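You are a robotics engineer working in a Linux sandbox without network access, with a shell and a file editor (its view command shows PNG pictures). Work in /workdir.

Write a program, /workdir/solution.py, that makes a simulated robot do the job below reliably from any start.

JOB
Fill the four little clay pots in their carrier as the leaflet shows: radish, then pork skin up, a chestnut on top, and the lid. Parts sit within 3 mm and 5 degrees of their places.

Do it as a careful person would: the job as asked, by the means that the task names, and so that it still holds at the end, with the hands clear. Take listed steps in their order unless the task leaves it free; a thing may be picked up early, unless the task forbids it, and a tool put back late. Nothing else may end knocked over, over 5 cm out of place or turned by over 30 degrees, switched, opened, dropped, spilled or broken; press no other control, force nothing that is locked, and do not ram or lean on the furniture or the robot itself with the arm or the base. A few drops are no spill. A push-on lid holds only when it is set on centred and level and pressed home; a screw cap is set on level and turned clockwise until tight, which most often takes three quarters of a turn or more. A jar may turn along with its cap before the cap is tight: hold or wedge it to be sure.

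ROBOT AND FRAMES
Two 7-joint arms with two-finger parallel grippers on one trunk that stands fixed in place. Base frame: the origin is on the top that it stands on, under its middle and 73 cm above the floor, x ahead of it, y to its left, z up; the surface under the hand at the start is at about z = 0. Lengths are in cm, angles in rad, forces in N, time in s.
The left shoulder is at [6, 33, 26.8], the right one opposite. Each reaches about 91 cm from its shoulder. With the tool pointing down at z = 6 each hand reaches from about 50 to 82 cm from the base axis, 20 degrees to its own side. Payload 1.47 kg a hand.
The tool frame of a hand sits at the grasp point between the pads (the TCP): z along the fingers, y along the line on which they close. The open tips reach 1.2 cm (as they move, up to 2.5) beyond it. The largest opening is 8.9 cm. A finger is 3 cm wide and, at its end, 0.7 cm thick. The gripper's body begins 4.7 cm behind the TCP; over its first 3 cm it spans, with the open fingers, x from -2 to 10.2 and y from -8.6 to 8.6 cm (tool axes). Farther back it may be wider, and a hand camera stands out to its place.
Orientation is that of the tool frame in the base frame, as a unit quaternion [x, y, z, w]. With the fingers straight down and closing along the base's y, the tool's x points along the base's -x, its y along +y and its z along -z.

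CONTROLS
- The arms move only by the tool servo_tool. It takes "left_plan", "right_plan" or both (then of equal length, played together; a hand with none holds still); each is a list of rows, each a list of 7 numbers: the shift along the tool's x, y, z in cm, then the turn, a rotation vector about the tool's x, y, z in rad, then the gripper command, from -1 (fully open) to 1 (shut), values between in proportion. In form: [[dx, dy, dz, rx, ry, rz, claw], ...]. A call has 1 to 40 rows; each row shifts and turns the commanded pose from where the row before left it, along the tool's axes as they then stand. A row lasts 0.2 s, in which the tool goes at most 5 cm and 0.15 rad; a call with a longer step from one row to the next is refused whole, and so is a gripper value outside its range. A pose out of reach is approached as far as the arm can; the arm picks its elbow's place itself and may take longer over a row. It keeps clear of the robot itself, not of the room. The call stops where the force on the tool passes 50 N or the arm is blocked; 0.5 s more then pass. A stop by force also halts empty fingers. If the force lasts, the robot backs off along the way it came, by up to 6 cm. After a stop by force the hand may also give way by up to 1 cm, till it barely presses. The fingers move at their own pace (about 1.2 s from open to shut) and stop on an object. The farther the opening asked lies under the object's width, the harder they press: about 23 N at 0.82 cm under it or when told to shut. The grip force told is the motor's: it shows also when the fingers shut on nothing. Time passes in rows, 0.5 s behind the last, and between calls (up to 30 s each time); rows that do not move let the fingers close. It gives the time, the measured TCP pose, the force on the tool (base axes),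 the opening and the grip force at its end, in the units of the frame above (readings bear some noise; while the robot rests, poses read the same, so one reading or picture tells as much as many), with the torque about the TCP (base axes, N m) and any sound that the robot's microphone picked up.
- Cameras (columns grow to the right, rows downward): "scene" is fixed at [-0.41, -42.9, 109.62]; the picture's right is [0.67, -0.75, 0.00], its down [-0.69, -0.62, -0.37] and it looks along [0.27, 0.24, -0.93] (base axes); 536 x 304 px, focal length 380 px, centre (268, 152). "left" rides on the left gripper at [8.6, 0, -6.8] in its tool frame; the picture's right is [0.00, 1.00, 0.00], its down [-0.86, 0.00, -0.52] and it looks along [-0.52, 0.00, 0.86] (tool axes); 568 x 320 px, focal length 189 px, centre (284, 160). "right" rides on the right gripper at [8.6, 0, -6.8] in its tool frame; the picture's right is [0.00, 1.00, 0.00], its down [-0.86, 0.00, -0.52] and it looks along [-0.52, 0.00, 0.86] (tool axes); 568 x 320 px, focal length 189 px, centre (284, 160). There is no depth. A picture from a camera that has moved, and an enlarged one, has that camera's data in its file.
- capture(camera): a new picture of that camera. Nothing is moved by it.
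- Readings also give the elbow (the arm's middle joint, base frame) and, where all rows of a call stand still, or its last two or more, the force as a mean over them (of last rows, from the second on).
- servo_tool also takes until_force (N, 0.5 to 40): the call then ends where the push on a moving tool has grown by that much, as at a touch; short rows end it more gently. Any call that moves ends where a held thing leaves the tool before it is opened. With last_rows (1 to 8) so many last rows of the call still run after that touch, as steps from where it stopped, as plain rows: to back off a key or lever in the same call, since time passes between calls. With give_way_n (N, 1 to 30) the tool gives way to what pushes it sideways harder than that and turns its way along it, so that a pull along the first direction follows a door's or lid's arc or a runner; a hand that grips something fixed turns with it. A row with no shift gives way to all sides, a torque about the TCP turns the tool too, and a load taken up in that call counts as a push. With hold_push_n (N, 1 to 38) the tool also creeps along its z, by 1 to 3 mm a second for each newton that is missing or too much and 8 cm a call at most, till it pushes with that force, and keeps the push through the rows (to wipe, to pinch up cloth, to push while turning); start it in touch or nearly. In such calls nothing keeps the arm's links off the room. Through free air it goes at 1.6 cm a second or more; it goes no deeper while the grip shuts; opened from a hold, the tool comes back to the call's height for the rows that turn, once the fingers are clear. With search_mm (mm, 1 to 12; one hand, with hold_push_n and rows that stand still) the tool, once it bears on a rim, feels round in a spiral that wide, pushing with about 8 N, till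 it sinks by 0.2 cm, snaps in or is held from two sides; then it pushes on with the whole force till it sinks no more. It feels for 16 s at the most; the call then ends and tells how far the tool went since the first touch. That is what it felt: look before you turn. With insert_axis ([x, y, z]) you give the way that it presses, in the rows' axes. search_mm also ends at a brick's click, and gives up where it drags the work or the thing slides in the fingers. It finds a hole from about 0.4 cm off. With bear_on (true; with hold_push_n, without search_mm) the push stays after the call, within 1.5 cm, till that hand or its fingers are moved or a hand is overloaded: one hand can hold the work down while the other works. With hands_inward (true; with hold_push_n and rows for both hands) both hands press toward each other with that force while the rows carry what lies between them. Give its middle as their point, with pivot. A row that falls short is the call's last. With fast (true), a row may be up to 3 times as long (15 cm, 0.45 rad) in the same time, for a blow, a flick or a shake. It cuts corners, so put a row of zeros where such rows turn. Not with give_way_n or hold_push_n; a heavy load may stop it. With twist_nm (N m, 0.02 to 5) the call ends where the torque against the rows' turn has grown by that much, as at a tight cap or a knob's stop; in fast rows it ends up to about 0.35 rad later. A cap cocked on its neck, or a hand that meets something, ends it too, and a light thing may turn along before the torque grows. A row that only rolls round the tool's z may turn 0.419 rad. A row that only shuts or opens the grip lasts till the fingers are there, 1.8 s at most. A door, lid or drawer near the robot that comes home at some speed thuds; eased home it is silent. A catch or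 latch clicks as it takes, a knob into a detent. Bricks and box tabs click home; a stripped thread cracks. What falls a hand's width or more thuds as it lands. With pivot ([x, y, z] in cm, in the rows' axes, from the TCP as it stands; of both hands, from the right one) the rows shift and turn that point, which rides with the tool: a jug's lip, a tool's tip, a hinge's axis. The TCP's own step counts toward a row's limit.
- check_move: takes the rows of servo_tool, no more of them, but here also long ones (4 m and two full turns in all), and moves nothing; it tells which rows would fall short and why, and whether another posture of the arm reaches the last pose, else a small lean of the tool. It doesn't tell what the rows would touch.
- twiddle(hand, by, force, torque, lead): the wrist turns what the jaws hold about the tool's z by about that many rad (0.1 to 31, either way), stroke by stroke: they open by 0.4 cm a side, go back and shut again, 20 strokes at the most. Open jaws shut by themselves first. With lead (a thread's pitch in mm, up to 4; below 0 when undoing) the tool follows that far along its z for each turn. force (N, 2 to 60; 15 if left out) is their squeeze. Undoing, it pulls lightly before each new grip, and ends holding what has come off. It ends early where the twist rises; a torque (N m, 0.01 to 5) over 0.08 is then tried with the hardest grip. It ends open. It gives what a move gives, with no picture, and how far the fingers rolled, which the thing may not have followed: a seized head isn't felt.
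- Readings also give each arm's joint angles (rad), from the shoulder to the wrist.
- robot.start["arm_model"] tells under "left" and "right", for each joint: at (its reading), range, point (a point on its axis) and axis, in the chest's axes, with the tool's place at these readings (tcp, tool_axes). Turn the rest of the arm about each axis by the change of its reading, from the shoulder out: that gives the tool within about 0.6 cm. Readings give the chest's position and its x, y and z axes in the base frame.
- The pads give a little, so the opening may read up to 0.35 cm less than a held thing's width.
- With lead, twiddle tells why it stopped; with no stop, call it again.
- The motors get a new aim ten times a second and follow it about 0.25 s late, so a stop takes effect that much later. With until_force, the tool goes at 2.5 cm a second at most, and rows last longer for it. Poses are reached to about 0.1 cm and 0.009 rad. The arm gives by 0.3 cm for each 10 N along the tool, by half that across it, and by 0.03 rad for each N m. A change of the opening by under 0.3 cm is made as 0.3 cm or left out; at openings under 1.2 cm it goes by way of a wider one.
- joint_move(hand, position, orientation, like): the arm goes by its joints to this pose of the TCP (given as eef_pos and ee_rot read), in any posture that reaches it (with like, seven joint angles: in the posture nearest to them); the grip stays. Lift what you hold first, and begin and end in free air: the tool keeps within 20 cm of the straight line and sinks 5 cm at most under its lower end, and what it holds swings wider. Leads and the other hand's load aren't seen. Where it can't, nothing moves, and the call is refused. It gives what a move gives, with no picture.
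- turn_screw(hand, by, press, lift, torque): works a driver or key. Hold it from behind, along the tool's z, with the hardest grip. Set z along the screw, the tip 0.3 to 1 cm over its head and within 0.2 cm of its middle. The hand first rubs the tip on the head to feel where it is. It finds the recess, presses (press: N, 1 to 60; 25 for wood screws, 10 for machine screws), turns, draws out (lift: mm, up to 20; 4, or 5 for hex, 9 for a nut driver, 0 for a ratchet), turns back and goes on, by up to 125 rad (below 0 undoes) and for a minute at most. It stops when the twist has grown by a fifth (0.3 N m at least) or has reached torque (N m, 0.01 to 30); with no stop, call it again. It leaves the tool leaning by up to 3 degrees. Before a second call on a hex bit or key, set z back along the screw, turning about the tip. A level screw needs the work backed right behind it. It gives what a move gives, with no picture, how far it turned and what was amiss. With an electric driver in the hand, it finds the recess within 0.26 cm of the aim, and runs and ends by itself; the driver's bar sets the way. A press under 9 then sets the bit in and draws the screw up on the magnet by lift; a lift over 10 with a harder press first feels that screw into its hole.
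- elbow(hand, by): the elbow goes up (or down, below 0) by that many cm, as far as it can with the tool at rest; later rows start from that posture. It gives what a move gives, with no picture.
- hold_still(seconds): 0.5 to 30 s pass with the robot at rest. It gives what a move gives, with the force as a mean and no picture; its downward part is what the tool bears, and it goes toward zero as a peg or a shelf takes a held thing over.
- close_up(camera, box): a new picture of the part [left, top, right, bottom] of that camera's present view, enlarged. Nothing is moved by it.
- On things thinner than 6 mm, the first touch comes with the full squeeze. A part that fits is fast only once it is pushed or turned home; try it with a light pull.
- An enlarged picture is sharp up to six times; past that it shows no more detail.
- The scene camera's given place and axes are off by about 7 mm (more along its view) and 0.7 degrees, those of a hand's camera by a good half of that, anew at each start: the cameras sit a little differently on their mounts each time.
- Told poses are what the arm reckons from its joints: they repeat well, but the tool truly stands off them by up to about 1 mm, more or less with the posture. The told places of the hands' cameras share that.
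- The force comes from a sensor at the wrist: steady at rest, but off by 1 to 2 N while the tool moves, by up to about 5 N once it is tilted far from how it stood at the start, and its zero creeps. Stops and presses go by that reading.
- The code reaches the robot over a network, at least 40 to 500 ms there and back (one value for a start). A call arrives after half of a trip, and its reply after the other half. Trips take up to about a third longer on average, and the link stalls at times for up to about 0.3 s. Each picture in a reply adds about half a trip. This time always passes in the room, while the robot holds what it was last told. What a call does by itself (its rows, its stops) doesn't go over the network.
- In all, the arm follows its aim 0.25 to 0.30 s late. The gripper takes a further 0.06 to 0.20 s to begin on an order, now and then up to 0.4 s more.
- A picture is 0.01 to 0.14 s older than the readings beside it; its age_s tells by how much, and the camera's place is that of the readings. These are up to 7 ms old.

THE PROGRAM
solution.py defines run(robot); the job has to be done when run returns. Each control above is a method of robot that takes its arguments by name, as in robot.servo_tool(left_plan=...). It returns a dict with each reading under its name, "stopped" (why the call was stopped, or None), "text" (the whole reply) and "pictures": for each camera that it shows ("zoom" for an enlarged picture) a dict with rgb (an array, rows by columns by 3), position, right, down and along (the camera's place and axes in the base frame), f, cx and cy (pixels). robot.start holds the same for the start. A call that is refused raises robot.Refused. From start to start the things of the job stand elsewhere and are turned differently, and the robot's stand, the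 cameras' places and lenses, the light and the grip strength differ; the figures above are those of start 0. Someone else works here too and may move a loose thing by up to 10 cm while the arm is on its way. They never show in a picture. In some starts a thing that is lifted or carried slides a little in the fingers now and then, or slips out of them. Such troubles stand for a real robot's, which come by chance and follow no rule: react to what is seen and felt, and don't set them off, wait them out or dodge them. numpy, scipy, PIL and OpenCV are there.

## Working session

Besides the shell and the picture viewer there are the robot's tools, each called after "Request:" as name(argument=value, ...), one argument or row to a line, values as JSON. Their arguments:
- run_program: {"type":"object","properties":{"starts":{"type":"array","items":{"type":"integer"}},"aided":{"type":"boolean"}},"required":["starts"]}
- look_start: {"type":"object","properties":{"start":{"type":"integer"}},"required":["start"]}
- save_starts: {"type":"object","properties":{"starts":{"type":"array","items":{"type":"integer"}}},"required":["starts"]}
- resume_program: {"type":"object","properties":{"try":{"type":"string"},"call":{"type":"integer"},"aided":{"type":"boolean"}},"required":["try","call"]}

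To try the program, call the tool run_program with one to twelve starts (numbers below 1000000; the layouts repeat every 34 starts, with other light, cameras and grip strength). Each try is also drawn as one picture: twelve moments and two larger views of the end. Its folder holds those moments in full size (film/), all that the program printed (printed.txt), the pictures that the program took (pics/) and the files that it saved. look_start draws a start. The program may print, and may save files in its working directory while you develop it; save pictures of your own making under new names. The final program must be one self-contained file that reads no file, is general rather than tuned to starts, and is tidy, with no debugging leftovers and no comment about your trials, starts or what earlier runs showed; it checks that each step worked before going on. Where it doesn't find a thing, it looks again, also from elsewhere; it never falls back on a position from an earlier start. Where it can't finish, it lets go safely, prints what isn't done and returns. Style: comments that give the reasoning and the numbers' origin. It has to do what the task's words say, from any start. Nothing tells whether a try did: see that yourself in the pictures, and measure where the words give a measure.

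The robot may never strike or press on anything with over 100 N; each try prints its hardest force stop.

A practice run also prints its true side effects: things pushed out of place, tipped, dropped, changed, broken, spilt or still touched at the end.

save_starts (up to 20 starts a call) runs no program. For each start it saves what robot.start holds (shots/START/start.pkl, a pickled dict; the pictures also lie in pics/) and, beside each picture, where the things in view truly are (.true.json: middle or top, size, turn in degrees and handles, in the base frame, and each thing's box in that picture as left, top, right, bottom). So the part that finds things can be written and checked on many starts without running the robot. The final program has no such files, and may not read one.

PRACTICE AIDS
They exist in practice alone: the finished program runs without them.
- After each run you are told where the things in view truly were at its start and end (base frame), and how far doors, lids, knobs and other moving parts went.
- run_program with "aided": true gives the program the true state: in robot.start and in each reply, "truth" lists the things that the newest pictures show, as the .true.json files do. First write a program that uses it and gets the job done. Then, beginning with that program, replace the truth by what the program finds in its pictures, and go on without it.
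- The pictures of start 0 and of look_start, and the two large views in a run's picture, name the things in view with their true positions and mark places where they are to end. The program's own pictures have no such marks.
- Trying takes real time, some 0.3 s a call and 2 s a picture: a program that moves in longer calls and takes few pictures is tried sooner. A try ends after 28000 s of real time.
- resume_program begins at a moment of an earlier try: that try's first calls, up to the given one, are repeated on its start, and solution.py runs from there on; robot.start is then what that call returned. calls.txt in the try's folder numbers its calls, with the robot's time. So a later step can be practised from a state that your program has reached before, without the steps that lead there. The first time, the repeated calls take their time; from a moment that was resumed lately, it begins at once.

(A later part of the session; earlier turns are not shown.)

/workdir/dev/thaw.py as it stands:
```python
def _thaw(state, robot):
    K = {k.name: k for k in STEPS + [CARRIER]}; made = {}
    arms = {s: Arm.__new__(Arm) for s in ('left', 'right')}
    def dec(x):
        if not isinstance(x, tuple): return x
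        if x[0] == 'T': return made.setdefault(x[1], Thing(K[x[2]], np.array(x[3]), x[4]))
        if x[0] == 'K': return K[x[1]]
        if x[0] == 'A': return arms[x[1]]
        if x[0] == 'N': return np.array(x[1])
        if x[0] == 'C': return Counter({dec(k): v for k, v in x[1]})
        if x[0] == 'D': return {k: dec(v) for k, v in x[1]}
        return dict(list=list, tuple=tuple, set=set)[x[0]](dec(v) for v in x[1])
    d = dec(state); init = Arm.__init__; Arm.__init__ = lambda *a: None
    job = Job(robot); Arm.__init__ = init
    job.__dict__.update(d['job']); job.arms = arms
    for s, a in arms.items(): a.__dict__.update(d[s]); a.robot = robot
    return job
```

```bash
cd /workdir/dev; cat src/c_motion.py
```

```text
# ---------------------------------------------------------------- moving

DOWN = np.diag([-1.0, 1.0, -1.0])
GAP = 1.6           # to keep above things: on the move, the hand sags by up to half of this
WALL = 14.0         # the window sill begins this far behind the leaflet's foot


def pointing(heading, pitch=0.0):
    """Tool axes: fingers down, the camera looking along `heading`, the fingers leaning that way."""
    return about_z(heading) @ DOWN @ turn((0, -pitch, 0))


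def heading_of(T):
    return yaw_of(T[:3, :3] @ DOWN)


def skin(body, spacing):
    """Points spread over the faces of a convex body."""
    found = []
    for corners in body[ConvexHull(body).simplices]:
        n = int(norm(corners - np.roll(corners, 1, 0)).max() / spacing) + 1
        shares = grid(range(n + 1), range(n + 1)) / n
        shares = shares[shares.sum(1) < 1.001]
        found.append(corners[0] + shares @ (corners[1:] - corners[0]))
    points = np.vstack(found)
    return points[np.unique(np.round(points / spacing * 1.5), axis=0, return_index=True)[1]]


@lru_cache(maxsize=None)
def hand_skin(width):
    bodies = hand_bodies(width)
    return np.vstack(bodies + [skin(b, 0.8 if b[:, 2].max() > 0 else 2.0) for b in bodies])


@lru_cache(maxsize=None)
def kind_skin(kind):
    return np.vstack([kind.points] + [skin(solid, 1.0) for solid in kind.solids])


class Terrain:
    """A height map of all that the hand must stay above."""
    CELL, CORNER, SHAPE = 0.2, np.array([-30.0, -110.0]), (600, 1100)
    TALL = 200

    def __init__(self, things, leaflet, bases):
        self.heights, self.grown = np.zeros(self.SHAPE, np.float32), {}
        self.mouths = [t.T[:2, 3] for t in things if t.kind is POT]
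        x = self.CORNER[0] + self.CELL * np.arange(self.SHAPE[0])[:, None]
        y = self.CORNER[1] + self.CELL * np.arange(self.SHAPE[1])[None]
        solids = [apply(t.T, solid) for t in things for solid in t.kind.solids]
        for solid in sorted(solids, key=lambda s: s[:, 2].max()):
            cells = np.round((solid[:, :2] - self.CORNER) / self.CELL).astype(np.int32)
            cv2.fillConvexPoly(self.heights, cv2.convexHull(cells[:, ::-1].copy()),
                               float(solid[:, 2].max()))
        behind, beside = x - leaflet[0], abs(y - leaflet[1]) - LEAFLET_HALF
        slope = np.clip((behind + 0.4) / LEAFLET_RUN, 0, LEAFLET_TOP + 1) * (beside < 0.6)
        self.heights = np.maximum(self.heights, slope + self.TALL * (behind > WALL)).astype("f4")
        for base in bases:      # the arms' feet are 6.3 in radius
            self.heights[np.hypot(x - base[0], y - base[1]) < 6.8] = self.TALL

    def under(self, points, margin):
        """The greatest height within `margin` of each point."""
        if margin not in self.grown:
            size = 2 * round(margin / self.CELL) + 1
            disc = cv2.getStructuringElement(cv2.MORPH_ELLIPSE, (size, size))
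            self.grown[margin] = cv2.dilate(self.heights, disc)
        cells = np.round((points[..., :2] - self.CORNER) / self.CELL).astype(int)
        cells = np.clip(cells, 0, np.array(self.SHAPE) - 1)
        return self.grown[margin][cells[..., 0], cells[..., 1]]

    def overlap(self, poses, cloud, margin, floor=0.0):
        """How far each pose has to rise for the cloud to be clear (below 0: its room to sink)."""
        points = cloud @ np.swapaxes(poses[..., :3, :3], -1, -2) + poses[..., None, :3, 3]
        return (np.maximum(self.under(points, margin), floor) - points[..., 2]).max(-1)


class Arm:
    """One arm: where it can go, and smooth moves that end where they should."""

    def __init__(self, robot, side):
        self.robot, self.side = robot, side
        model = robot.start["arm_model"][side]
        self.shoulder = np.array(model["point"][0]) + robot.start["chest position"]
        self.sense = -np.sign(model["axis"][0][2])      # of the last joint against the heading
        self.opening = 8.9
        self.load = None            # what it holds, in the tool frame
        self.lost = None            # what has just slipped out, where it was at that moment
        self.mount = np.zeros(6)    # its camera's error in place and turn
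        self.wood = None            # the top's colour as its camera shows it
        self.saw_carrier = None     # where it found the carrier while it measured `mount`
        self.read(robot.start)
        picture = robot.start["pictures"][side]
        self.eye = inverse(self.T) @ View(picture, self.mount, 0).told
        self.lens = picture["f"], np.array([picture["cx"], picture["cy"]])

    def read(self, reply, aim=None):
        def reading(name):
            return reply[f"{self.side}_{name}"]

        self.T = pose(reading("eef_pos"), Rotation.from_quat(reading("ee_rot")).as_matrix())
        self.width, self.grip = reading("width"), reading("finger_force")
        self.roll = PI + self.sense * reading("joint angles")[6]
        self.elbow = np.array(reading("elbow"))
        # Rows go on from the pose last commanded, which the arm holds to about 0.5 mm.
        self.aim = self.T
        if aim is not None:
            off, twist = aim[:3, 3] - self.T[:3, 3], turn_vector(self.T[:3, :3].T @ aim[:3, :3])
            self.aim = pose(self.T[:3, 3] + off * 0.06 / max(norm(off), 0.06),
                            self.T[:3, :3] @ turn(twist * 0.005 / max(norm(twist), 0.005)))

    # The wrist lies 24.7 behind the TCP, and the forearm ends 7.6 beside it.  Upper arm and
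    # forearm span 64.9 when straight and 13.1 when folded; a little less with the elbow swung out.
    # The last joint cannot turn the heading through the arm's own bearing.

    def wrist(self, T):
        return T[..., :3, 3] - 24.7 * T[..., :3, 2] - self.shoulder

    def bearing(self, points):
        return np.arctan2(points[..., 1] - self.shoulder[1], points[..., 0] - self.shoulder[0])

    def twist(self, T):
        x, y, _ = self.wrist(T)
        return (heading_of(T) - np.arctan2(y, x)) % (2 * PI)

    def span(self, T):
        wrist = self.wrist(T)
        along = np.sum(wrist * T[..., :3, 2], -1)
        return np.hypot(np.sqrt(np.maximum(norm(wrist) ** 2 - along ** 2, 0)) - 7.6, along)

    def cramp(self, T):
        """By how much a pose is too near for the arm to take it with its elbow up."""
        return np.maximum(np.maximum(15 - self.span(T), 19 - norm(self.wrist(T)[..., :2])), 0)

    def in_range(self, poses):
        return np.all((self.cramp(poses) < 5) & (self.span(poses) < 63.3))

    def reaches(self, T):
        return self.in_range(T) and abs(self.twist(T) - PI) < PI - 0.3

    def present_twist(self):
        return self.roll + wrap(self.twist(self.aim) - self.roll)

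    def cloud(self):
        points = hand_skin(round(self.width, 1))
        if self.load:
            points = np.vstack([points, apply(self.load.T, kind_skin(self.load.kind))])
        return points

    def curve(self, goal, via):
        """Poses from here to the goal, bent toward `via`, the wrist turning within its range."""
        ends = np.array([self.aim, goal])
        wrists = self.wrist(ends)
        bearings = self.bearing(ends[:, :3, 3])
        offsets = (self.present_twist(), self.twist(goal)) \
            + wrap(np.arctan2(wrists[:, 1], wrists[:, 0]) - bearings)
        a, b = ends[:, :3, 3]
        via = np.r_[via, (a[2] + b[2]) / 2]
        count = int(max((norm(via - a) + norm(b - via)) / 0.8, np.ptp(offsets) / 0.08)) + 4
        t = np.linspace(0, 1, count)[:, None]
        places = (1 - t) ** 2 * a + 2 * t * (1 - t) * via + t ** 2 * b
        headings = self.bearing(places) + offsets[0] + (offsets[1] - offsets[0]) * t[:, 0]
        lean, last = (about_z(-heading_of(T)) @ T[:3, :3] for T in ends)
        poses = np.tile(np.eye(4), (count, 1, 1))
        poses[:, :3, :3] = turn(headings[:, None] * (0, 0, 1)) @ lean \
            @ turn(t * turn_vector(lean.T @ last))
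        poses[:, :3, 3] = places
        return poses

    def route(self, goal, terrain):
        """Legs (up, across, down) to the goal, or None.

        A load travels just above what lies in its way, and round tall things where it can,
        so that it has not far to fall.  The empty hand keeps well clear of everything."""
        start, cloud = self.aim, self.cloud()
        middle = (start[:2, 3] + goal[:2, 3]) / 2
        spread = np.linspace(-36, 36, 9) if apart(start, goal) > 3 else [0]
        vias = sorted(middle + grid(spread, spread), key=lambda via: norm(via - middle))
        for margin, gap in ((0.8, GAP), (0.2, GAP)) if self.load else ((1.4, GAP + 0.6), (0.2, GAP)):
            best, least = None, np.inf
            for via in vias:
                path = self.curve(goal, via)
                along = np.r_[0, np.cumsum(norm(np.diff(path[:, :2, 3], axis=0)))]
                if along[-1] > least:
                    continue
                z = path[:, 2, 3].copy()
                need = z + terrain.overlap(path, cloud, margin, RIM) + gap
                if self.load:
                    z[1:-1] = z.min()
                    need = np.maximum(need, z)
                # No dips between obstacles.  The arm cuts corners by up to a row's length,
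                # so each climb ends 3 cm early, and none is steeper than 45 degrees.
                need = np.minimum(np.maximum.accumulate(need),
                                  np.maximum.accumulate(need[::-1])[::-1])
                need = (need - np.maximum(abs(along - along[:, None]) - 3, 0)).max(1)
                path[:, 2, 3] = np.maximum(z, need)
                toll = 1 + 3 * self.cramp(path) + (path[:, 2, 3] - z) * (0.4 if self.load else 0.05)
                if self.load:
                    toll += self.hazard(path, terrain)
                cost = np.sum(toll[1:] * np.diff(along))
                if cost < least and path[:, 2, 3].max() < 50 and self.in_range(path):
                    best, least = path, cost
            if best is not None:
                return [np.array([start, best[0]]), best, np.array([best[-1], goal])]
        return None

    def hazard(self, path, terrain):
        """A load is kept from over other pots, and from other people's things at both sides."""
        places = (path @ self.load.T)[:, :2, 3]
        ends = places[[0, -1]]
        toll = np.maximum(abs(places[:, 1] - ends[:, 1].mean()) - np.ptp(ends[:, 1]) / 2 - 6, 0)
        for mouth in terrain.mouths:
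            if norm(ends - mouth).min() > 3:
                toll += 4 * (norm(places - mouth) < 5.5)
        return toll

    def rows(self, poses):
        claw = float(np.clip(1 - self.opening / 4.45, -1, 1))
        steps = [inverse(a) @ b for a, b in zip([self.aim] + list(poses), poses)]
        return [[*map(float, s[:3, 3]), *map(float, turn_vector(s[:3, :3])), claw] for s in steps]

    def allows(self, legs):
        """Whether the arm itself says that it can follow these legs."""
        poses = [T for leg in legs for T in leg[::-max(1, len(leg) // 10)][::-1]]
        try:
            reply = self.robot.check_move(**{f"{self.side}_plan": self.rows(poses)})
        except self.robot.Refused:
            return False
        return "every row is in reach" in reply["text"]

    def play(self, poses, **stops):
        """One call.  Gives the reason if it was stopped; a load that has gone is a setback."""
        reply = self.robot.servo_tool(**{f"{self.side}_plan": self.rows(poses)}, **stops)
        self.read(reply, None if reply["stopped"] else poses[-1])
        if self.load and not self.holds(self.load.kind):
            print("slip at", np.round(apply(self.T, self.load.middle), 1), self.width, self.grip, reply["stopped"])  # DBG
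            self.lost, self.load = self.carried(), None
            raise Setback(f"the {self.lost.kind.name} slipped out of the fingers")
        return reply["stopped"]

    def holds(self, kind):
        # The motor also tells a force when the fingers are shut on nothing.
        return self.grip > 1.5 and self.width > 0.6 * kind.width

    def carried(self):
        return Thing(self.load.kind, self.T @ self.load.T, self.load.score)

    def follow(self, legs):
        """Goes along the legs, easing in and out of each: 5 cm and 0.15 rad a row at most."""
        speed, call = 3.0 if self.load else 4.7, []
        for leg in legs:
            steps = [inverse(a) @ b for a, b in zip(leg, leg[1:])]
            turns = np.array([turn_vector(step[:3, :3]) for step in steps])
            shifts = np.array([step[:3, 3] for step in steps])
            effort = np.r_[0, np.cumsum(np.maximum(norm(shifts) / speed, norm(turns) / 0.14))]
            if effort[-1] < 0.004:
                continue
            parts = int(effort[-1] / 24) + 1
            count = int(1.5 * effort[-1] / parts) + 2
            for part in range(parts):
                t = np.arange(1, count + 1) / count
                at = np.interp((part + t * t * (3 - 2 * t)) / parts * effort[-1],
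                               effort, np.arange(len(leg)))
                k = np.minimum(at.astype(int), len(steps) - 1)
                piece = [leg[i] @ pose(s * shifts[i], turn(s * turns[i])) for i, s in zip(k, at - k)]
                if len(call) + count >= 40:
                    self.run(call)
                    call = []
                call += piece + piece[-1:]      # one row at rest: the arm follows a row late
        if call:
            self.run(call)

    def run(self, poses):
        stopped = self.play(poses)
        if stopped or norm(self.T[:3, 3] - poses[-1][:3, 3]) > 0.6:
            raise Setback(f"the {self.side} arm did not get there ({stopped})")

    def straight(self, goal):
        self.follow([np.array([self.aim, goal])])

    def back_off(self, goal):
        """Goes straight toward the goal, as far as the arm can."""
        try:
            self.straight(goal)
        except Setback as setback:
            print("Held up:", setback)

    def lift_elbow(self):
        """Turns of the wrist and poses near the foot swing the elbow aside, and there it stays."""
        forward = about_z(self.bearing(self.wrist(self.T) + self.shoulder))
        if abs((self.elbow - self.shoulder) @ forward[:, 1]) > 11 and self.span(self.T) > 15:
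            self.read(self.robot.elbow(hand=self.side, by=40), self.aim)

    def travel(self, ways, terrain):
        """A way is a list of poses.  Goes to the beginning of the first way that the arm
        can follow to its end, and gives that way, or None."""
        if not self.load:
            self.lift_elbow()
        for way in ways[:8]:
            legs = self.route(way[0], terrain)
            if legs and self.allows(legs + [np.array([T]) for T in way[1:]]):
                self.follow(legs)
                return way
        return None

    def feel(self, goal, step, force):
        """Goes straight to the goal in short rows; true if it touched something on the way."""
        start = self.aim
        shift, twist = goal[:3, 3] - start[:3, 3], turn_vector(start[:3, :3].T @ goal[:3, :3])
        count = min(int(max(norm(shift) / step, norm(twist) / 0.05)) + 1, 40)
        poses = [pose(start[:3, 3] + t * shift, start[:3, :3] @ turn(t * twist))
                 for t in np.arange(1, count + 1) / count]
        touched = bool(self.play(poses, until_force=force))
        if not touched and norm(self.T[:3, 3] - goal[:3, 3]) > 0.6:
            raise Setback(f"the {self.side} arm fell short")
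        return touched

    def jaws(self, opening):
        self.opening = opening
        self.play([self.aim])

    def grasp(self, kind):
        """Shuts the jaws by the least steps that they make, till they hold."""
        for step in range(3):
            self.jaws(max(kind.squeeze - 0.3 * step, 0))
            if self.grip > 2.8:
                break
        return self.holds(kind) and abs(self.width - kind.width) < 0.35

    def snap(self, point=None, radius=None):
        """A picture: the whole view, or enlarged so as to show `radius` round a point."""
        if point is None:
            picture = self.robot.capture(camera=self.side)["pictures"][self.side]
        else:
            focal, centre = self.lens
            around = apply(inverse(self.T @ self.eye), point) + ring(radius, 0, 4)
            pixels = centre + focal * around[:, :2] / np.maximum(around[:, 2:], 1)
            half = np.clip((np.ptp(pixels, axis=0) / 2 / centre).max(), 1 / 6, 1) * centre
            middle = np.clip((pixels.max(0) + pixels.min(0)) / 2, half, 2 * centre - half)
            box = [int(round(v)) for v in (*(middle - half), *(middle + half))]
            picture = self.robot.close_up(camera=self.side, box=box)["pictures"]["zoom"]
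        if self.wood is None:
            self.wood = wood_tones(View(picture, self.mount, 0))
        hand = [apply(self.T, body) for body in hand_bodies(self.width)[:6]]
        return View(picture, self.mount, self.wood, hand)
```

```bash
cd /workdir/dev; sed -n 1,350p src/d_job.py
```

```text
# ---------------------------------------------------------------- the job

# Ways to look at a thing: (pitch of the hand, angle of the line of sight from the fingers' axis).
# The fingers hide what lies beyond 0.6, and the picture ends at -0.16.
FROM_ABOVE = [(-0.3, 0.33), (0, 0.25), (0.3, 0.25)]
ASLANT = [(0, 0.54), (0.3, 0.45), (-0.3, 0.58)]
HEADINGS = np.arange(24) * PI / 12

# Where an arm looks for parts: ahead of the carrier's middle, and out to the arm's own side.
LOOKOUTS = [(10, 20), (-7, 30), (8, 42), (-12, 10), (14, 0), (-10, -12), (8, -25)]

# The job allows 0.3 and 5 degrees; the pictures measure to about 0.08 and 1 degree.
SHIFT_LIMIT, TURN_LIMIT = 0.2, np.radians(3.3)


class Job:
    def __init__(self, robot):
        self.robot = robot
        self.arms = {side: Arm(robot, side) for side in ("left", "right")}
        self.arm = self.arms["right"]
        self.carrier = None
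        self.leaflet = None                     # the middle of its foot
        self.loose = []                         # the parts that are not in place
        self.stacks = [[] for _ in RECESSES]    # those that are, from the pot up
        self.unchecked = []                     # recesses whose top part has to be looked at
        self.measured = set()                   # (side, recess) where that arm knows the pot
        self.corrections = Counter()            # by (kind, recess)
        self.duds = []                          # loose parts with which nothing could be done
        self.mishaps = []                       # parts as they were last seen before going astray
        self.lead = None                        # the one of those that is being looked for
        self.origin = None                      # the hand's pose when it took its load
        self.kind = POT                         # what is being put in
        self.swap_arms = False                  # whether the less handy arm has to do it

    # ---- what is where

    def things(self):
        placed = list(itertools.chain(*self.stacks))
        return [self.carrier] * bool(self.carrier) + placed + self.loose

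    def terrain(self, without=()):
        # Till the leaflet has been found, the hands only go back, away from it.
        leaflet = (90, 0) if self.leaflet is None else self.leaflet
        return Terrain([t for t in self.things() if t not in without], leaflet,
                       [arm.shoulder for arm in self.arms.values()] + [(0, 0)])

    def masks(self, views, thing):
        others = self.things() + ([self.arm.carried()] if self.arm.load else [])
        return [view.free_of(others, thing) for view in views]

    def surface(self, places, views):
        """Height of what a thing would lie on at these places: top, tray, carrier or recess."""
        around = np.zeros(len(places))
        for view in views:
            pixels = view.project(places[:, None] * (1, 1, 0) + ring(2.7, TRAY, 8))
            around = np.maximum(around, sample(view.colours["tray"], pixels).mean(1))
        local = apply(inverse(self.carrier.T), places)[:, :2]
        sunk = norm(local[:, None] - RECESSES[:, :2]).min(1) < 2.0
        return np.where(abs(local).max(1) < 10.6, 2.0 - sunk, TRAY * (around > 0.35))

    def target(self, kind, recess):
        """Where a part belongs.  A pot has 0.27 of play in its recess: the lid has to follow
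        it, and the food goes halfway, so that it is central to both."""
        T = self.carrier.T @ pose(RECESSES[recess])
        if kind is not POT:
            T[:2, 3] += (self.stacks[recess][0].T - T)[:2, 3] * (1 if kind is LID else 0.5)
        T[2, 3] = kind.seat
        return T

    def waiting(self, kind):
        """The recesses where this kind of part comes next."""
        return [i for i, stack in enumerate(self.stacks) if len(stack) == STEPS.index(kind)]

    def next_kind(self):
        return next((kind for kind in STEPS if self.waiting(kind)), None)

    def astray(self, thing):
        """Whether a part lies where one of its kind may have fallen."""
        return any(m.kind is thing.kind and apart(m.T, thing.T) < 18 for m in self.mishaps)

    # ---- looking

    def camera_poses(self, point, ways, distance, headings=None):
        """Hand poses that see the point from this far, the handiest first."""
        arm, terrain, cloud, found = self.arm, self.terrain(), hand_skin(8.9), []
        if headings is None:
            headings = np.r_[heading_of(arm.aim), HEADINGS]
        for (rank, (pitch, angle)), heading in itertools.product(enumerate(ways), headings):
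            R = pointing(heading, pitch)
            sight = np.array([-np.sin(angle), 0, np.cos(angle)])
            for back in (0, 3, 6, 10):
                T = pose(point - R @ (arm.eye[:3, 3] + (distance + back) * sight), R)
                if arm.reaches(T) and not arm.cramp(T) and terrain.overlap(T, cloud, 1.4, RIM) < -GAP:
                    line = point - np.arange(5, distance)[:, None] * (R @ sight)
                    hidden = (terrain.under(line, 0.2) > line[:, 2]).any()
                    swing = abs(arm.twist(T) - arm.present_twist())
                    found.append((swing + 2 * rank + back / 3 + 3 * hidden, T))
                    break
        return cheapest_first(found)

    def view_from(self, poses, point=None, radius=None):
        """A list of one picture, from the first of these poses that works; else an empty one."""
        if self.arm.travel([[T] for T in poses], self.terrain()) is None:
            return []
        if self.arm.opening < 8.9:
            self.arm.jaws(8.9)
        return [self.arm.snap(point, radius)]

    def look(self, thing, *ways_in_turn, spare=1.0):
        """Enlarged pictures of a thing, one for each list of ways."""
        kind, views = thing.kind, []
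        for ways in ways_in_turn:
            views += self.view_from(self.camera_poses(thing.middle, ways, 13 + kind.radius),
                                    thing.middle, norm(kind.points - kind.middle).max() + spare)
        if not views:
            raise OutOfReach(f"found no way to look at the {kind.name}")
        return views

    def wide_view(self, point, distance=38):
        ways = [(-0.3, 0.4), (0, 0.4), (0.3, 0.4)]
        return self.view_from(self.camera_poses(np.r_[point[:2], 0], ways, distance))

    def fit_carrier(self, views):
        masks = self.masks(views, self.carrier)
        return fit(self.carrier, views, masks, ON_A_SURFACE, (0.6, 0.4, 0.3))

    def carrier_stays(self, views):
        seen, old = self.fit_carrier(views), self.carrier.T
        print("stays", show(seen), "moved %.2f %.1f" % (apart(seen.T, old), np.degrees(wrap(yaw_of(seen.T) - yaw_of(old)))))  # DBG
        return seen.score > 0.4 and apart(seen.T, old) < 0.4 \
            and abs(wrap(yaw_of(seen.T) - yaw_of(old))) < 0.035

    def spot_carrier(self, views, centre, yaw):
        """Searches these pictures for the carrier, within 25 cm and 45 degrees of a guess."""
        probes = carrier_probes([bool(stack) for stack in self.stacks])
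        far, near = np.arange(-25, 25, 0.7), np.arange(-1, 1.1, 0.25)
        wide = grid(centre[0] + far[abs(far) < 16], centre[1] + far, yaw + np.arange(-6, 7) * 0.12)
        (x, y, yaw), _ = best_placing(views, probes, wide)
        (x, y, yaw), value = best_placing(views, probes, grid(x + near, y + near, yaw + near / 10))
        print("carrier", np.round([x, y, np.degrees(yaw), value], 2))  # DBG
        if value > 0.6:
            self.move_carrier(pose((x, y, 0), about_z(yaw)))
            self.move_carrier(self.fit_carrier(views).T)
        return value > 0.6

    def check_carrier(self):
        """Makes sure where the carrier is, and measures it anew if it has been moved."""
        old, views = self.carrier.T, []
        for aside in (0, 12, -12):
            views += self.wide_view(old[:2, 3] + (0, aside))
            if views and self.carrier_stays(views):
                return
            if views and self.spot_carrier(views, old[:2, 3], yaw_of(old)):
                self.detect(views)
                self.move_carrier(self.fit_carrier(self.look(self.carrier, FROM_ABOVE, ASLANT)).T)
                self.measured.clear()
                return
        raise Setback("the carrier is not in sight")

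    def move_carrier(self, T):
        """What stands in the carrier moves with it."""
        T = pose(T[:3, 3] * (1, 1, 0), about_z(yaw_of(T)))
        for thing in itertools.chain(*self.stacks):
            thing.T = T @ inverse(self.carrier.T) @ thing.T
        self.carrier = Thing(CARRIER, T)

    def spot_leaflet(self, views):
        x, y = self.carrier.T[:2, 3]
        near = grid(np.arange(x + 8, x + 40, 0.4), np.arange(y - 25, y + 25, 0.5), (0,))
        (x, y, _), value = best_placing(views, leaflet_probes(), near)
        print("leaflet", np.round([x, y, value], 2))  # DBG
        if value > 0.9:
            self.leaflet = (x, y)
        return value > 0.9

    def detect(self, views):
        """Brings the list of loose parts up to date, as far as these pictures show them."""
        if not views:
            return
        x, y = self.leaflet
        places = grid(np.arange(-8, x + WALL, 0.5), np.arange(y - 65, y + 60, 0.5), (0,))
        places = places[(places[:, 0] < x - 1) | (abs(places[:, 1] - y) > LEAFLET_HALF + 1)]
        masks = [view.free.copy() for view in views]
        for view, free in zip(views, masks):
            view.paint(free, leaflet_body(x, y), 0.2)
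            for thing in itertools.chain(*self.stacks):
                view.paint(free, apply(thing.T, thing.kind.points), 0.2)
        found = []
        for kind in STEPS:
            if all(len(stack) > STEPS.index(kind) for stack in self.stacks):
                continue
            hint = np.zeros(len(places), bool)
            for view, free in zip(views, masks):
                pixels = view.project(places + kind.middle + (0, 0, TRAY))
                hint |= view.sees(pixels, free) & (sample(view.colours[kind.colour], pixels) > 0.6)
            spots = places[hint]
            if len(spots) == 0:
                continue
            spots[:, 2] = self.surface(spots, views)
            R = about_z(yaw_of(self.carrier.T))
            values, _ = match_views(kind, R, spots, views, masks)
            while values.max() > 0.4:
                k = values.argmax()
                found.append(Thing(kind, pose(spots[k], R), values[k]))
                values[norm(spots - spots[k]) < 1.5 * kind.radius] = 0
        kept = []
        for old in self.loose:
            clear = [np.minimum(a, b) for a, b in zip(masks, self.masks(views, old))]
            shown = match_views(old.kind, old.T[:3, :3], old.T[None, :3, 3], views, clear)[1][0]
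            if shown < 0.7 or any(t.kind is old.kind and apart(t.T, old.T) < 1 for t in found):
                kept.append(old)
            elif self.promise(old) > 1.05:
                self.mishaps.append(old)        # someone has moved it
        # Big parts explain their pixels first: a bit of a lid looks much like pork.
        self.loose = []
        pots = [stack[0] for stack in self.stacks if stack]
        for thing in sorted(kept + found, key=lambda t: -t.score - 0.1 * t.kind.radius - 0.2 * (t in kept)):
            if any(apart(thing.T, t.T) < 0.75 * (thing.kind.radius + t.kind.radius)
                   for t in self.loose + pots):
                continue
            value, _ = match_views(thing.kind, thing.T[:3, :3], thing.T[None, :3, 3], views, masks)
            if thing in kept or value[0] > 0.4:
                self.loose.append(thing)
                for view, free in zip(views, masks):
                    view.paint(free, apply(thing.T, thing.kind.points), 0.3)

    def lookouts(self):
        side = np.sign(self.arm.shoulder[1])
        return self.carrier.T[:2, 3] + np.array(LOOKOUTS) * (1, side)

    # ---- getting ready

    def park(self):
        """The arm swings out to its own side, its upper arm upright, clear of the other's work."""
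        arm = self.arm
        twist, ways = np.clip(arm.present_twist(), 1, 2 * PI - 1), []
        for bearing, out in ((1.35, 36), (1.2, 30), (0.9, 30)):
            bearing *= np.sign(arm.shoulder[1])
            place = arm.shoulder * (1, 1, 0) + about_z(bearing) @ (out, 0, 32)
            ways += [[pose(place, pointing(bearing + t))] for t in (twist, PI)]
        if arm.travel(ways, self.terrain()) is None:
            raise Setback(f"could not park the {arm.side} arm")

    def take_arm(self, side):
        old, new = self.arm, self.arms[side]
        if new is not old:
            self.park()
            self.arm = new
            # Each arm reckons its place up to 1 mm off, so each goes by its own measurement.
            if old.saw_carrier is not None and new.saw_carrier is not None:
                bias = new.saw_carrier - old.saw_carrier
                self.move_carrier(pose(bias * (norm(bias) < 0.3)) @ self.carrier.T)

    def find_station(self):
        """The hands go up and back, where nothing stands, and the left one looks ahead."""
        for arm in (self.arms["right"], self.arms["left"]):
            x, y, _ = arm.aim[:3, 3]
            arm.back_off(pose((min(x, 38), y, 33), arm.aim[:3, :3]))
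        self.take_arm("left")
        views = []
        for y in (-5, -17, 10):
            self.arm.wood = None
            views += self.view_from(self.camera_poses(np.array([30, y, 0]), [(-0.2, 0.4)], 42, (0.1, 0.5)))
            # Of the carrier's four equal turns, the leaflet's has the ears running left to right.
            if views and self.spot_carrier(views, (30, y), -PI / 2) and self.spot_leaflet(views):
                return self.detect(views)
        raise Setback("the carrier and the leaflet are not in sight")

    def calibrate(self):
        """Six looks at the empty carrier, from three sides and two heights, off its middle."""
        arm, views = self.arm, []
        if arm.wood is None:
            self.detect(self.wide_view(self.carrier.T[:2, 3] + (0, -10)))
        centre = self.carrier.T[:3, 3] + (0, 0, 2)
        stations = [(1.3, 30, 0.5, 8), (3.1, 30, 0.35, -8), (4.9, 30, 0.5, 7),
                    (4.9, 22, 0.4, -5), (3.1, 22, 0.45, 5), (1.3, 22, 0.4, -5)]
        for twist, distance, angle, aside in stations[::1 if arm.present_twist() < PI else -1]:
            heading = arm.bearing(centre) + twist
            point = centre + about_z(heading) @ (0, aside, 0)
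            poses = self.camera_poses(point, [(0, angle)], distance, heading + np.array([0, 0.5, -0.5]))
            views += self.view_from(poses, centre, 10)
        if len(views) < 4:
            raise Setback("could not get round the carrier")
        mount, T, share = fit_mount(views, self.carrier)
        print("mount", arm.side, np.round(mount, 4), np.round(T[:2, 3], 2), np.degrees(yaw_of(T)), share)  # DBG
        if share < 0.85:
            self.check_carrier()
            raise Setback("the pictures of the carrier do not agree")
        arm.mount, arm.saw_carrier = mount, T[:3, 3]
        self.move_carrier(T)
        self.detect([view for spot in self.lookouts()[:2] for view in self.wide_view(spot, 40)])

    # ---- taking a part

    def promise(self, thing):
        """Other people's things can look like a part, but lie far out, and not on a tray."""
        likely = self.astray(thing) or (abs(thing.T[2, 3] - TRAY) < 0.25) == (thing.kind in FOOD)
        failures = sum(d.kind is thing.kind and apart(d.T, thing.T) < 1.5 for d in self.duds)
        return thing.score - 0.004 * apart(thing.T, self.carrier.T) + 0.5 * likely - 0.4 * failures

    def choose(self, kind):
        """Of as many likely parts as are still needed, the nearest."""
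        found = sorted((t for t in self.loose if t.kind is kind), key=self.promise, reverse=True)
        found = [t for t in found[:len(self.waiting(kind))]
                 if self.promise(t) > min(0.8, self.promise(found[0]) - 0.01)]
        return min(found, key=lambda t: apart(t.T, (self.lead or self.carrier).T), default=None)

    def find_part(self, kind):
        """A loose part of this kind as it lies now; looks all round if none is likely."""
        if self.lead:
            self.detect(self.wide_view(self.lead.middle, 28))
        guess, centre = self.choose(kind), self.carrier.T[:2, 3]
        views = self.wide_view(centre if guess is None else (centre + guess.T[:2, 3]) / 2, 34)
        if not (views and self.carrier_stays(views)):
            self.check_carrier()
        self.detect(views)
        for spot in self.lookouts():
            guess = self.choose(kind)
            if guess and self.promise(guess) > 0.8:
                break
            self.detect(self.wide_view(spot, 30))
        if guess is None:
            raise OutOfReach(f"no {kind.name} is in sight")
        return guess

    def examine(self, guess):
        """The exact pose of a loose part, and the close pictures that show it."""
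        kind = guess.kind
        views = self.look(guess, FROM_ABOVE, ASLANT, spare=2.2 if kind is CHESTNUT else 1)
        thing = locate(guess, views, self.masks(views, guess))
        print("examine", show(guess), show(thing))  # DBG
        self.loose.remove(guess)
        if thing.score < kind.sure:
            if self.promise(guess) > 1.05:
                self.mishaps.append(guess)
                self.lead = guess
            self.duds.append(guess)
            raise Setback(f"the {kind.name} is not where it seemed to be")
        floor = self.surface(thing.T[None, :3, 3], views)[0]
        if abs(thing.T[2, 3] - floor) < 0.25:
            thing.T[2, 3] = floor
        self.loose.append(thing)
        return thing, views

    def room(self, T, width, terrain):
        """The widest margin that the hand keeps all round at this pose; 0 if it does not fit."""
        if not self.arm.reaches(T):
            return 0
```

```bash
cd /workdir/dev; sed -n 351,700p src/d_job.py; cat debug.py; cat rep.py; cat build.sh
```

```text
        return next((m for m in (1.4, 0.6, 0.2) if terrain.overlap(T, hand_skin(width), m) < 0), 0)

    def set_downs(self, held, target, terrain, twist):
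        """(cost, hand pose) for each way to put a thing, held like this, on its target."""
        arm, kind, found = self.arm, held.kind, []
        if kind.period:
            turns = np.arange(0, 2 * PI - 0.1, kind.period)
        else:
            headings = np.r_[HEADINGS, arm.bearing(target[:3, 3]) + twist]
            turns = headings - heading_of(inverse(held.T)) - yaw_of(target)
        for angle in turns:
            T = target @ pose(R=about_z(angle)) @ inverse(held.T)
            room = self.room(T, kind.release, terrain)
            if room:
                found.append((0.5 * abs(arm.twist(T) - twist) + 0.3 / room + 0.9 * arm.cramp(T), T))
        return found

    def grasps(self, thing, recess, views):
        """Hand poses for taking a thing such that it can be put in its place, the best first."""
        arm, kind, found = self.arm, thing.kind, []
        stack, target = self.stacks[recess], self.target(kind, recess)
        terrain = self.terrain([thing] + (stack if apart(thing.T, target) < 1.5 else []))
        at_target = self.terrain([thing] + stack)
        # Food goes into the pot with the fingers upright; pots and lids allow a lean.
        for pitch in (0,) if kind in FOOD else (0, 0.3, -0.3, 0.55, -0.55):
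            for heading in kind.grips if len(kind.grips) else HEADINGS:
                R = pointing(heading, pitch)
                hold = pose((0, 0, kind.touch) - kind.depth * R[:, 2], R)
                T = thing.T @ hold
                room = self.room(T, kind.opening, terrain)
                ways = room and self.set_downs(Thing(kind, inverse(hold)), target, at_target, arm.twist(T))
                if not ways:
                    continue
                cost = 0.3 * abs(arm.twist(T) - arm.present_twist()) + 0.3 / room \
                    + 6 * abs(pitch) + 0.9 * arm.cramp(T) + min(cost for cost, _ in ways)
                if kind is POT:
                    cost += abs(wrap(heading, PI))
                if kind is CHESTNUT:    # the tips go below the tray's rim: best along the tray
                    corners = apply(T, grid((-2, 2), (-3.3, 3.3), (2,)))
                    cost -= 3 * np.mean([sample(v.colours["tray"], v.project(corners)) for v in views])
                found.append((cost, T))
            if len(found) >= 4 and min(cost for cost, _ in found) < 2.5:
                break
        return cheapest_first(found)

    def pick(self, thing, grasps):
        arm, kind = self.arm, thing.kind
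        rise = pose(thing.T[:3, 2] * (kind.height - kind.touch + kind.depth + 3.3))
        arm.opening = kind.opening
        way = arm.travel([[rise @ T, T] for T in grasps], self.terrain())
        if way is None:
            raise OutOfReach(f"found no way to take the {kind.name}")
        hover, grasp = way
        if abs(arm.width - kind.opening) > 0.3:
            arm.jaws(kind.opening)
        if arm.feel(grasp, 0.5, 3):
            short = arm.T[2, 3] - grasp[2, 3]
            print("touch at pick", np.round(arm.T[:3, 3] - grasp[:3, 3], 2))  # DBG
            if short > 0.45:
                arm.back_off(hover)
                raise Setback(f"the fingers met something on their way to the {kind.name}")
            arm.straight(raised(grasp, short + 0.12))       # a rim: the grip is a little higher
        taken = arm.grasp(kind)
        print("gripped", kind.name, arm.width, arm.grip, "at", np.round(arm.T[:3, 3], 2))  # DBG
        load = Thing(kind, inverse(arm.T) @ thing.T, thing.score)
        across = apply(load.T, kind.solids[0])[:, 1]
        load.T[1, 3] -= (across.min() + across.max()) / 2       # the jaws centre it
        if not (taken and self.sees_load(load)):
            arm.jaws(kind.opening)
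            arm.back_off(hover)
            raise Setback(f"the fingers did not get hold of the {kind.name}")
        self.loose.remove(thing)
        arm.load, self.origin, self.lead = load, arm.aim, None

    def sees_load(self, load):
        """Whether the part sits between the pads as it should."""
        arm = self.arm
        guess = Thing(load.kind, arm.T @ load.T)
        view = arm.snap(guess.middle, 4.5 if load.kind in FOOD else 6)
        seen = fit(guess, [view], [view.free], (0.5, 0.03, 0.5, 0.01, 0.15, 0.05),
                   (0.3, 0.2, 0.12, 0.1), arm.T[:3, :3])
        print("held", load.kind.name, np.round((seen.middle - guess.middle) @ arm.T[:3, :3], 2), "score %.2f" % seen.score)  # DBG
        return seen.score > 0.2 and norm(seen.middle - guess.middle) < 0.7

    # ---- setting it down

    def put(self, recess):
        arm, kind = self.arm, self.arm.load.kind
        stack, target = self.stacks[recess], self.target(kind, recess)
        top = max([CARRIER.height] + [t.T[2, 3] + t.kind.height for t in stack])
        ways = []
        for T in cheapest_first(self.set_downs(arm.load, target, self.terrain(stack), arm.present_twist())):
            tips = apply(T, hand_skin(round(kind.width, 1)))[:, 2].min()
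            # Round a radish the fingers get only 0.8 into the pot, so it drops the rest, flat.
            end = raised(T, top - 0.7 - tips) if kind is RADISH else T
            ways.append([raised(T, top + GAP - kind.seat), end,
                         raised(T, max(top, kind.seat + kind.height) + 1 - tips)])
        way = arm.travel(ways, self.terrain())
        if way is None:
            raise OutOfReach(f"found no way to bring the {kind.name} to its place")
        hover, end, clear = way
        if not self.carrier_stays([arm.snap()]):
            print("HOVER ALARM")  # DBG
        # Food is let go 1 mm up, so as not to shove what it lies on; clay goes on till it bears.
        touched = arm.feel(raised(end, 0.1), 0.25, 3) if kind in FOOD else arm.feel(raised(end, -0.5), 0.12, 3)
        print("touch", touched, np.round(arm.T[:3, 3] - end[:3, 3], 2))  # DBG
        if arm.T[2, 3] > end[2, 3] + 1.0:
            arm.straight(hover)
            raise Setback(f"the {kind.name} met something on its way down")
        arm.load = None
        self.register(Thing(kind, target))
        arm.jaws(kind.release)
        arm.back_off(clear)

    def put_back(self):
        """Sets the load down where it came from, or, failing that, right below."""
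        arm = self.arm
        origin, self.origin = self.origin, None
        if origin is not None and arm.travel([[raised(origin, 2.5), origin]], self.terrain()):
            arm.feel(raised(origin, -0.3), 0.15, 3)
        else:
            foot = apply(arm.T @ arm.load.T, arm.load.kind.points)[:, 2].min()
            arm.feel(raised(arm.aim, -foot - 0.3), 0.2, 3)
        thing, arm.load = arm.carried(), None
        self.register(thing)
        self.mishaps.append(thing)
        arm.jaws(thing.kind.release)

    def register(self, thing):
        """Notes a part that has been let go: in its place if it is near one, else as loose."""
        for recess in self.waiting(thing.kind):
            if apart(thing.T, self.target(thing.kind, recess)) < 1.5:
                self.stacks[recess].append(thing)
                return self.unchecked.append(recess)
        self.loose.append(thing)

    def after_slip(self):
        """The part may have fallen into its place, or have jolted what was near."""
        arm = self.arm
        lost, arm.lost = arm.lost, None
        self.mishaps.append(lost)
        self.lead = lost
        for recess, stack in enumerate(self.stacks):
            gap = apart(lost.T, self.target(POT, recess))
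            if gap < 5 and recess in self.waiting(lost.kind):
                stack.append(Thing(lost.kind, self.target(lost.kind, recess)))
            if gap < 9 and stack:
                self.unchecked.append(recess)
                self.measured -= {(side, recess) for side in self.arms}
        arm.jaws(lost.kind.release)     # shut fingers could hook a pot's wall
        arm.back_off(raised(arm.aim, 7))

    # ---- checking and correcting

    def measure_pot(self, recess, views):
        old = self.stacks[recess][0]
        pot = fit(old, views, self.masks(views, old), (1, 1, 0.1, 0.004, 0.004, 0.1))
        print("pot", show(old), show(pot))  # DBG
        if pot.score < 0.5:
            self.check_carrier()
            raise Setback("a pot is not where it was")
        old.T = pot.T
        self.measured.add((self.arm.side, recess))

    def look_into(self, recess):
        views = self.look(Thing(POT, raised(self.stacks[recess][0].T, 2)), FROM_ABOVE, spare=0)
        self.measure_pot(recess, views)
        return views

    def inspect(self, recess):
        """The top part of a stack as it really lies, whether it is seated, and the pictures."""
        guess = self.stacks[recess][-1]
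        kind = guess.kind
        if kind in FOOD:
            views = self.look_into(recess)
            thing = refit(guess, views, self.masks(views, guess), (1, 1, 1.5, 0.004, 0.004, 0.3))
            print("raw", show(thing))  # DBG
            # One picture tells the distance badly: go along the line of sight to the known height.
            sight = apply(thing.T, (0, 0, kind.height)) - views[0].camera[:3, 3]
            thing.T[:3, 3] += sight * (kind.seat - thing.T[2, 3]) / sight[2]
        else:
            views = self.look(guess, ASLANT, FROM_ABOVE)
            thing = refit(guess, views, self.masks(views, guess), ANY_WAY)
        level = tilt_of(thing.T) < TURN_LIMIT and abs(thing.T[2, 3] - kind.seat) < 0.25
        return thing, level, views

    def drag(self, thing, target):
        """Open fingers cannot get round radish or pork in the pot, but shut ones can push on
        its top with 4 N and slide it along."""
        arm, kind = self.arm, thing.kind
        terrain = self.terrain()
        tip = apply(thing.T, (0, 0, kind.height + 2.45))
        poses = [pose(tip, pointing(heading)) for heading in np.r_[heading_of(arm.aim), HEADINGS]]
        poses = [T for T in poses if abs(arm.twist(T) - PI) < PI - 0.6 and not arm.cramp(T)]
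        arm.opening = 0
        way = arm.travel([[raised(T, 11.5 - tip[2]), T] for T in poses], terrain)
        if way is None:
            raise OutOfReach(f"found no way to push the {kind.name}")
        hover, contact = way
        arm.jaws(0)
        if not arm.feel(raised(contact, 0.5), 0.5, 3) and arm.feel(raised(contact, -0.4), 0.08, 2):
            start, shift = arm.aim, (target - thing.T)[:3, 3] * (1, 1, 0)
            angle = wrap(yaw_of(target) - yaw_of(thing.T), kind.period) if kind.period else 0
            shares = np.clip(np.arange(-2, 9) / 6, 0, 1)     # at rest first, till the push is there
            arm.play([pose(start[:3, 3] + s * shift, about_z(s * angle) @ start[:3, :3])
                      for s in shares], hold_push_n=4)
        arm.back_off(raised(arm.aim, hover[2, 3] - arm.aim[2, 3]))

    def settle(self, recess):
        """Measures the top part of a stack, and accepts it or corrects it."""
        stack = self.stacks[recess]
        thing, level, views = self.inspect(recess)
        kind = thing.kind
        if thing.score < kind.sure - 0.1:
            print("missing", show(thing))  # DBG
            self.unchecked.remove(recess)
            self.lead = stack.pop()
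            self.mishaps.append(self.lead)
            raise Setback(f"the {kind.name} is not in its place")
        stack[-1] = thing
        target = self.target(kind, recess)
        homes = [self.target(POT, recess), stack[0].T][kind is LID:]
        shift = max(apart(thing.T, home) for home in homes)
        angle = abs(wrap(yaw_of(thing.T) - yaw_of(target), kind.period)) if kind.period else 0
        good = level and shift < SHIFT_LIMIT + 0.1 * (kind is LID) and angle < TURN_LIMIT
        print("placed", show(thing), "shift %.2f yaw %.1f" % (shift, np.degrees(angle)), "" if good else "CORRECT")  # DBG
        if good or self.corrections[kind, recess] >= 4:
            if not good:
                print(f"A {kind.name} stays {shift:.2f} cm and {np.degrees(angle):.1f} degrees off.")
            self.unchecked.remove(recess)
            self.measured.add((self.arm.side, recess))
            return
        self.corrections[kind, recess] += 1
        if kind in (RADISH, PORK):
            return self.drag(thing, target)
        self.unchecked.remove(recess)
        self.loose.append(stack.pop())
        try:
            self.pick(thing, self.grasps(thing, recess, views))
        except Setback:
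            self.loose.remove(thing)
            self.register(thing)
            raise
        self.put(recess)

    # ---- the whole

    def place(self, kind):
        guess = self.find_part(kind)
        # The farthest recess first, so that nothing has to be carried past finished work.
        recess = max(self.waiting(kind), key=lambda i: apart(self.target(kind, i), guess.T))
        if kind is not POT and (self.arm.side, recess) not in self.measured:
            self.look_into(recess)
        thing, views = self.examine(guess)
        try:
            self.pick(thing, self.grasps(thing, recess, views))
        except Setback:
            self.duds.append(thing)
            raise
        self.put(recess)

    def take_handy_arm(self):
        """Pots and radish lie to the left, the rest to the right."""
        self.take_arm("left" if (self.kind in (POT, RADISH)) != self.swap_arms else "right")

    def step(self):
        """Does the most urgent thing.  False when there is nothing left to do."""
        fresh = [arm for arm in self.arms.values() if arm.saw_carrier is None]
        if self.arm.lost:
            self.after_slip()
        elif self.arm.load:
            self.put_back()
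        elif self.leaflet is None:
            self.find_station()
        elif fresh:
            self.take_arm(fresh[0].side)
            self.calibrate()
        elif self.unchecked:
            self.take_handy_arm()
            self.settle(self.unchecked[0])
        elif self.next_kind():
            self.kind = self.next_kind()
            print("==", self.kind.name, self.robot.n, self.robot.time)  # DBG
            self.take_handy_arm()
            self.place(self.kind)
        else:
            return False
        return True

    def progress(self):
        return sum(map(len, self.stacks)) - len(self.unchecked)

    def work(self):
        """Goes on till all is done, or till 14 setbacks have come with no part gained."""
        best, setbacks = 0, 0
        while setbacks < 14:
            try:
                if not self.step():
                    return
            except (Setback, self.robot.Refused) as setback:
                print("SETBACK", self.robot.n, end=" ")  # DBG
                print("Trying again:", setback)
                setbacks += 1
                self.swap_arms ^= isinstance(setback, OutOfReach)
            if self.progress() > best:
                best, setbacks, self.swap_arms = self.progress(), 0, False

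    def leave(self):
        """Sets down what is still held and takes the hand away."""
        for action in (self.put_back, self.put_back, self.park):
            try:
                if self.arm.load or action == self.park:
                    action()
            except (Setback, self.robot.Refused) as setback:
                print("Held up:", setback)

    def report(self):
        for level, kind in enumerate(STEPS):
            missing = sum(len(stack) - (i in self.unchecked) <= level for i, stack in enumerate(self.stacks))
            if missing:
                print(f"Not done: {missing} of the 4 places still lack their {kind.name}.")
        if self.progress() == 4 * len(STEPS):
            print("All four pots are filled and lidded.")
        print("done", [len(s) for s in self.stacks], "time", self.robot.time)  # DBG


def run(robot):
    job = Job(robot)
    try:
        job.work()
    finally:
        job.leave()
        job.report()


# ================= dev only
import pickle as _pk, time as _time
_LOG = []; _REAL = {}; _TRUTH = {}
_snap = Arm.snap
class _Spy:
    def __init__(s, r): s._r = r; s.start = r.start; s.Refused = r.Refused; s.n = 0; s.last = None; s.time = 0
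    def __getattr__(s, name):
        f = getattr(s._r, name)
        def call(**kw):
            s.n += 1; t0 = _time.time(); r = f(**kw); _REAL[name] = _REAL.get(name, 0) + _time.time() - t0; s.last = r; s.time = r.get('time_s', s.time)
            if name == 'check_move' and 'every row is in reach' not in r['text']: print('   CHECK', s.n, r['text'][:260].replace('\n', ' '))
            if name == 'servo_tool' and ('ound' in r['text']): print('   SOUND', s.n, [l for l in r['text'].split('\n') if 'ound' in l])
            return r
        return call
def _snap2(self, point=None, radius=None):
    v = _snap(self, point, radius); r = self.robot.last
    pic = list(r['pictures'].values())[0]
    v.n = self.robot.n; print('   pic', v.n, 'elbow', np.round(self.elbow)) if self.elbow[2] < 42 else 0; v.truth = r.get('truth')
    _LOG.append(dict(n=v.n, side=self.side, pic={k: pic[k] for k in pic if k != 'rgb'}, T=self.T, width=self.width, mount=self.mount, wood=self.wood,
                     point=point, truth=v.truth, things=[(t.kind.name, t.T.copy(), t.score) for t in _JOB[0].things()],
                     load=self.load and (self.load.kind.name, self.load.T), leaflet=_JOB[0].leaflet, stacks=[len(s) for s in _JOB[0].stacks]))
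    return v
Arm.snap = _snap2
_JOB = []
_init = Job.__init__
def _init2(self, robot):
    _init(self, robot); _JOB[:] = [self]
Job.__init__ = _init2
def show(t): return '%s(%.2f,%.2f,%.2f|%.0f t%.0f s%.2f)' % (t.kind.name, *t.T[:3, 3], np.degrees(yaw_of(t.T)), np.degrees(tilt_of(t.T)), t.score)
_run = run
def run(robot):
    t0 = _time.time()
    import sys, io
    out = sys.stdout; buf = open('log.txt', 'w'); sys.stdout = buf
    try: _run(_Spy(robot))
    except Exception:
        import traceback; traceback.print_exc(file=buf)
    finally:
        buf.write('real %s cpu %.0f\n' % ({k: round(v) for k, v in _REAL.items()}, _time.process_time()))
        sys.stdout = out; buf.close(); _pk.dump(_LOG, open('log.pkl', 'wb'))
        L = open('log.txt').read().strip().split('\n')
        print(L[-2][:150], '| real %.0f s' % (_time.time() - t0))
def _freeze(job):
    ids = {}
    def enc(x):
        if isinstance(x, Thing): return ('T', ids.setdefault(id(x), len(ids)), x.kind.name, x.T.tolist(), float(x.score))
        if isinstance(x, Kind): return ('K', x.name)
        if isinstance(x, Arm): return ('A', x.side)
        if isinstance(x, np.ndarray): return ('N', x.tolist())
        if isinstance(x, np.generic): return x.item()
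        if isinstance(x, Counter): return ('C', [(enc(k), v) for k, v in x.items()])
        if isinstance(x, dict): return ('D', [(k, enc(v)) for k, v in x.items() if k not in ('robot', 'arms')])
        if isinstance(x, (list, tuple, set)): return (type(x).__name__, [enc(v) for v in x])
        return x
    return enc(dict(job=job.__dict__, left=job.arms['left'].__dict__, right=job.arms['right'].__dict__))
_STATES = {}
_step = Job.step
def _step2(self):
    _STATES[self.robot.n] = _freeze(self); _pk.dump(_STATES, open('states.pkl', 'wb'))
    return _step(self)
Job.step = _step2
import sys,pickle,glob,numpy as np,cv2
sys.path.insert(0,'/workdir/dev')
from sol import *
def load(run):
    run=str(run).split('.'); run=glob.glob('/workdir/runs/%03d_start%s'%(int(run[0]),run[1] if len(run)>1 else '*'))[0]
    L=pickle.load(open(run+'/log.pkl','rb'))
    F=sorted([f for f in glob.glob(run+'/pics/*.png') if '/000_' not in f],key=lambda f:int(f.split('/')[-1].split('_')[0]))
    if len(F)!=len(L): print('pictures',len(F),'logged',len(L))
    for l,f in zip(L,F[-len(L):]): l['file']=f
    return L
K={k.name:k for k in STEPS+[CARRIER]}
def view(l,mount=None):
    pic=dict(l['pic'],rgb=cv2.imread(l['file'])[...,::-1].copy())
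    v=View(pic,l['mount'] if mount is None else mount,l['wood'],[apply(l['T'],b) for b in hand_bodies(l['width'])[:6]]); v.rgb=pic['rgb']; return v
def things(l): return [Thing(K[n],T,s) for n,T,s in l['things']]
def draw(v,ts,im=None,col=(0,255,0),mask=True,free=None):
    if im is None:
        im=v.rgb[...,::-1].copy()
        if mask: im[cv2.morphologyEx(v.free,cv2.MORPH_GRADIENT,np.ones((2,2)))>0]=(255,128,0)
    for t in ts:
        if v.local(t.middle)[2]<1: continue
        p,n,i=outline(t.kind,t.T,v,v.free if free is None else free)
        if len(p)==0: continue
        for u in v.project(apply(t.T,p)): cv2.circle(im,(int(round(u[0])),int(round(u[1]))),int(v.focal>200),col,-1)
    return im
def tile(ims,cols,sc=1):
    ims=[cv2.resize(i,None,fx=sc,fy=sc,interpolation=cv2.INTER_AREA) for i in ims]
    while len(ims)%cols: ims.append(ims[0]*0)
    cv2.imwrite('/workdir/dev/img/t.png',np.vstack([np.hstack(ims[i:i+cols]) for i in range(0,len(ims),cols)]))
def show(t): return '%s(%.2f,%.2f,%.2f|%.0f t%.0f s%.2f)' % (t.kind.name, *t.T[:3, 3], np.degrees(yaw_of(t.T)), np.degrees(tilt_of(t.T)), t.score)
class Fake:
    class Refused(Exception): pass
    def __init__(s,start): s.start=pickle.load(open('/workdir/shots/%d/start.pkl'%(start%34),'rb')); s.n=0; s.time=0
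exec(open('/workdir/dev/thaw.py').read())
def job_at(run,n):
    r,st=str(run).split('.'); S=pickle.load(open(glob.glob('/workdir/runs/%03d_start%s'%(int(r),st))[0]+'/states.pkl','rb'))
    return _thaw(S[max(k for k in S if k<=n)],Fake(int(st)))
if __name__=='__main__':
    # rep.py run cols scale n1 n2 ... : pictures with the model as it stood at the next picture
    L=load(sys.argv[1]); ims=[]
    for n in sys.argv[4:]:
        i=min(range(len(L)),key=lambda i:abs(L[i]['n']-int(n))); l=L[i]; v=view(l); nx=L[min(i+2,len(L)-1)]
        ts=things(nx)
        if l['load']: ts.append(Thing(K[l['load'][0]],l['T']@l['load'][1]))
        im=draw(v,ts); cv2.putText(im,str(l['n']),(3,16),0,0.6,(0,255,255),2); ims.append(im)
    tile(ims,int(sys.argv[2]),float(sys.argv[3]))
#!/bin/bash
# usage: build.sh [final|dev] [extra]
cd /workdir/dev
cat src/*.py > sol.py
if [ "$1" = final ]; then grep -v '# DBG$' sol.py > ../solution.py; else cat sol.py $2 debug.py > ../solution.py; fi
python3 -c "import ast;ast.parse(open('../solution.py').read())"
```

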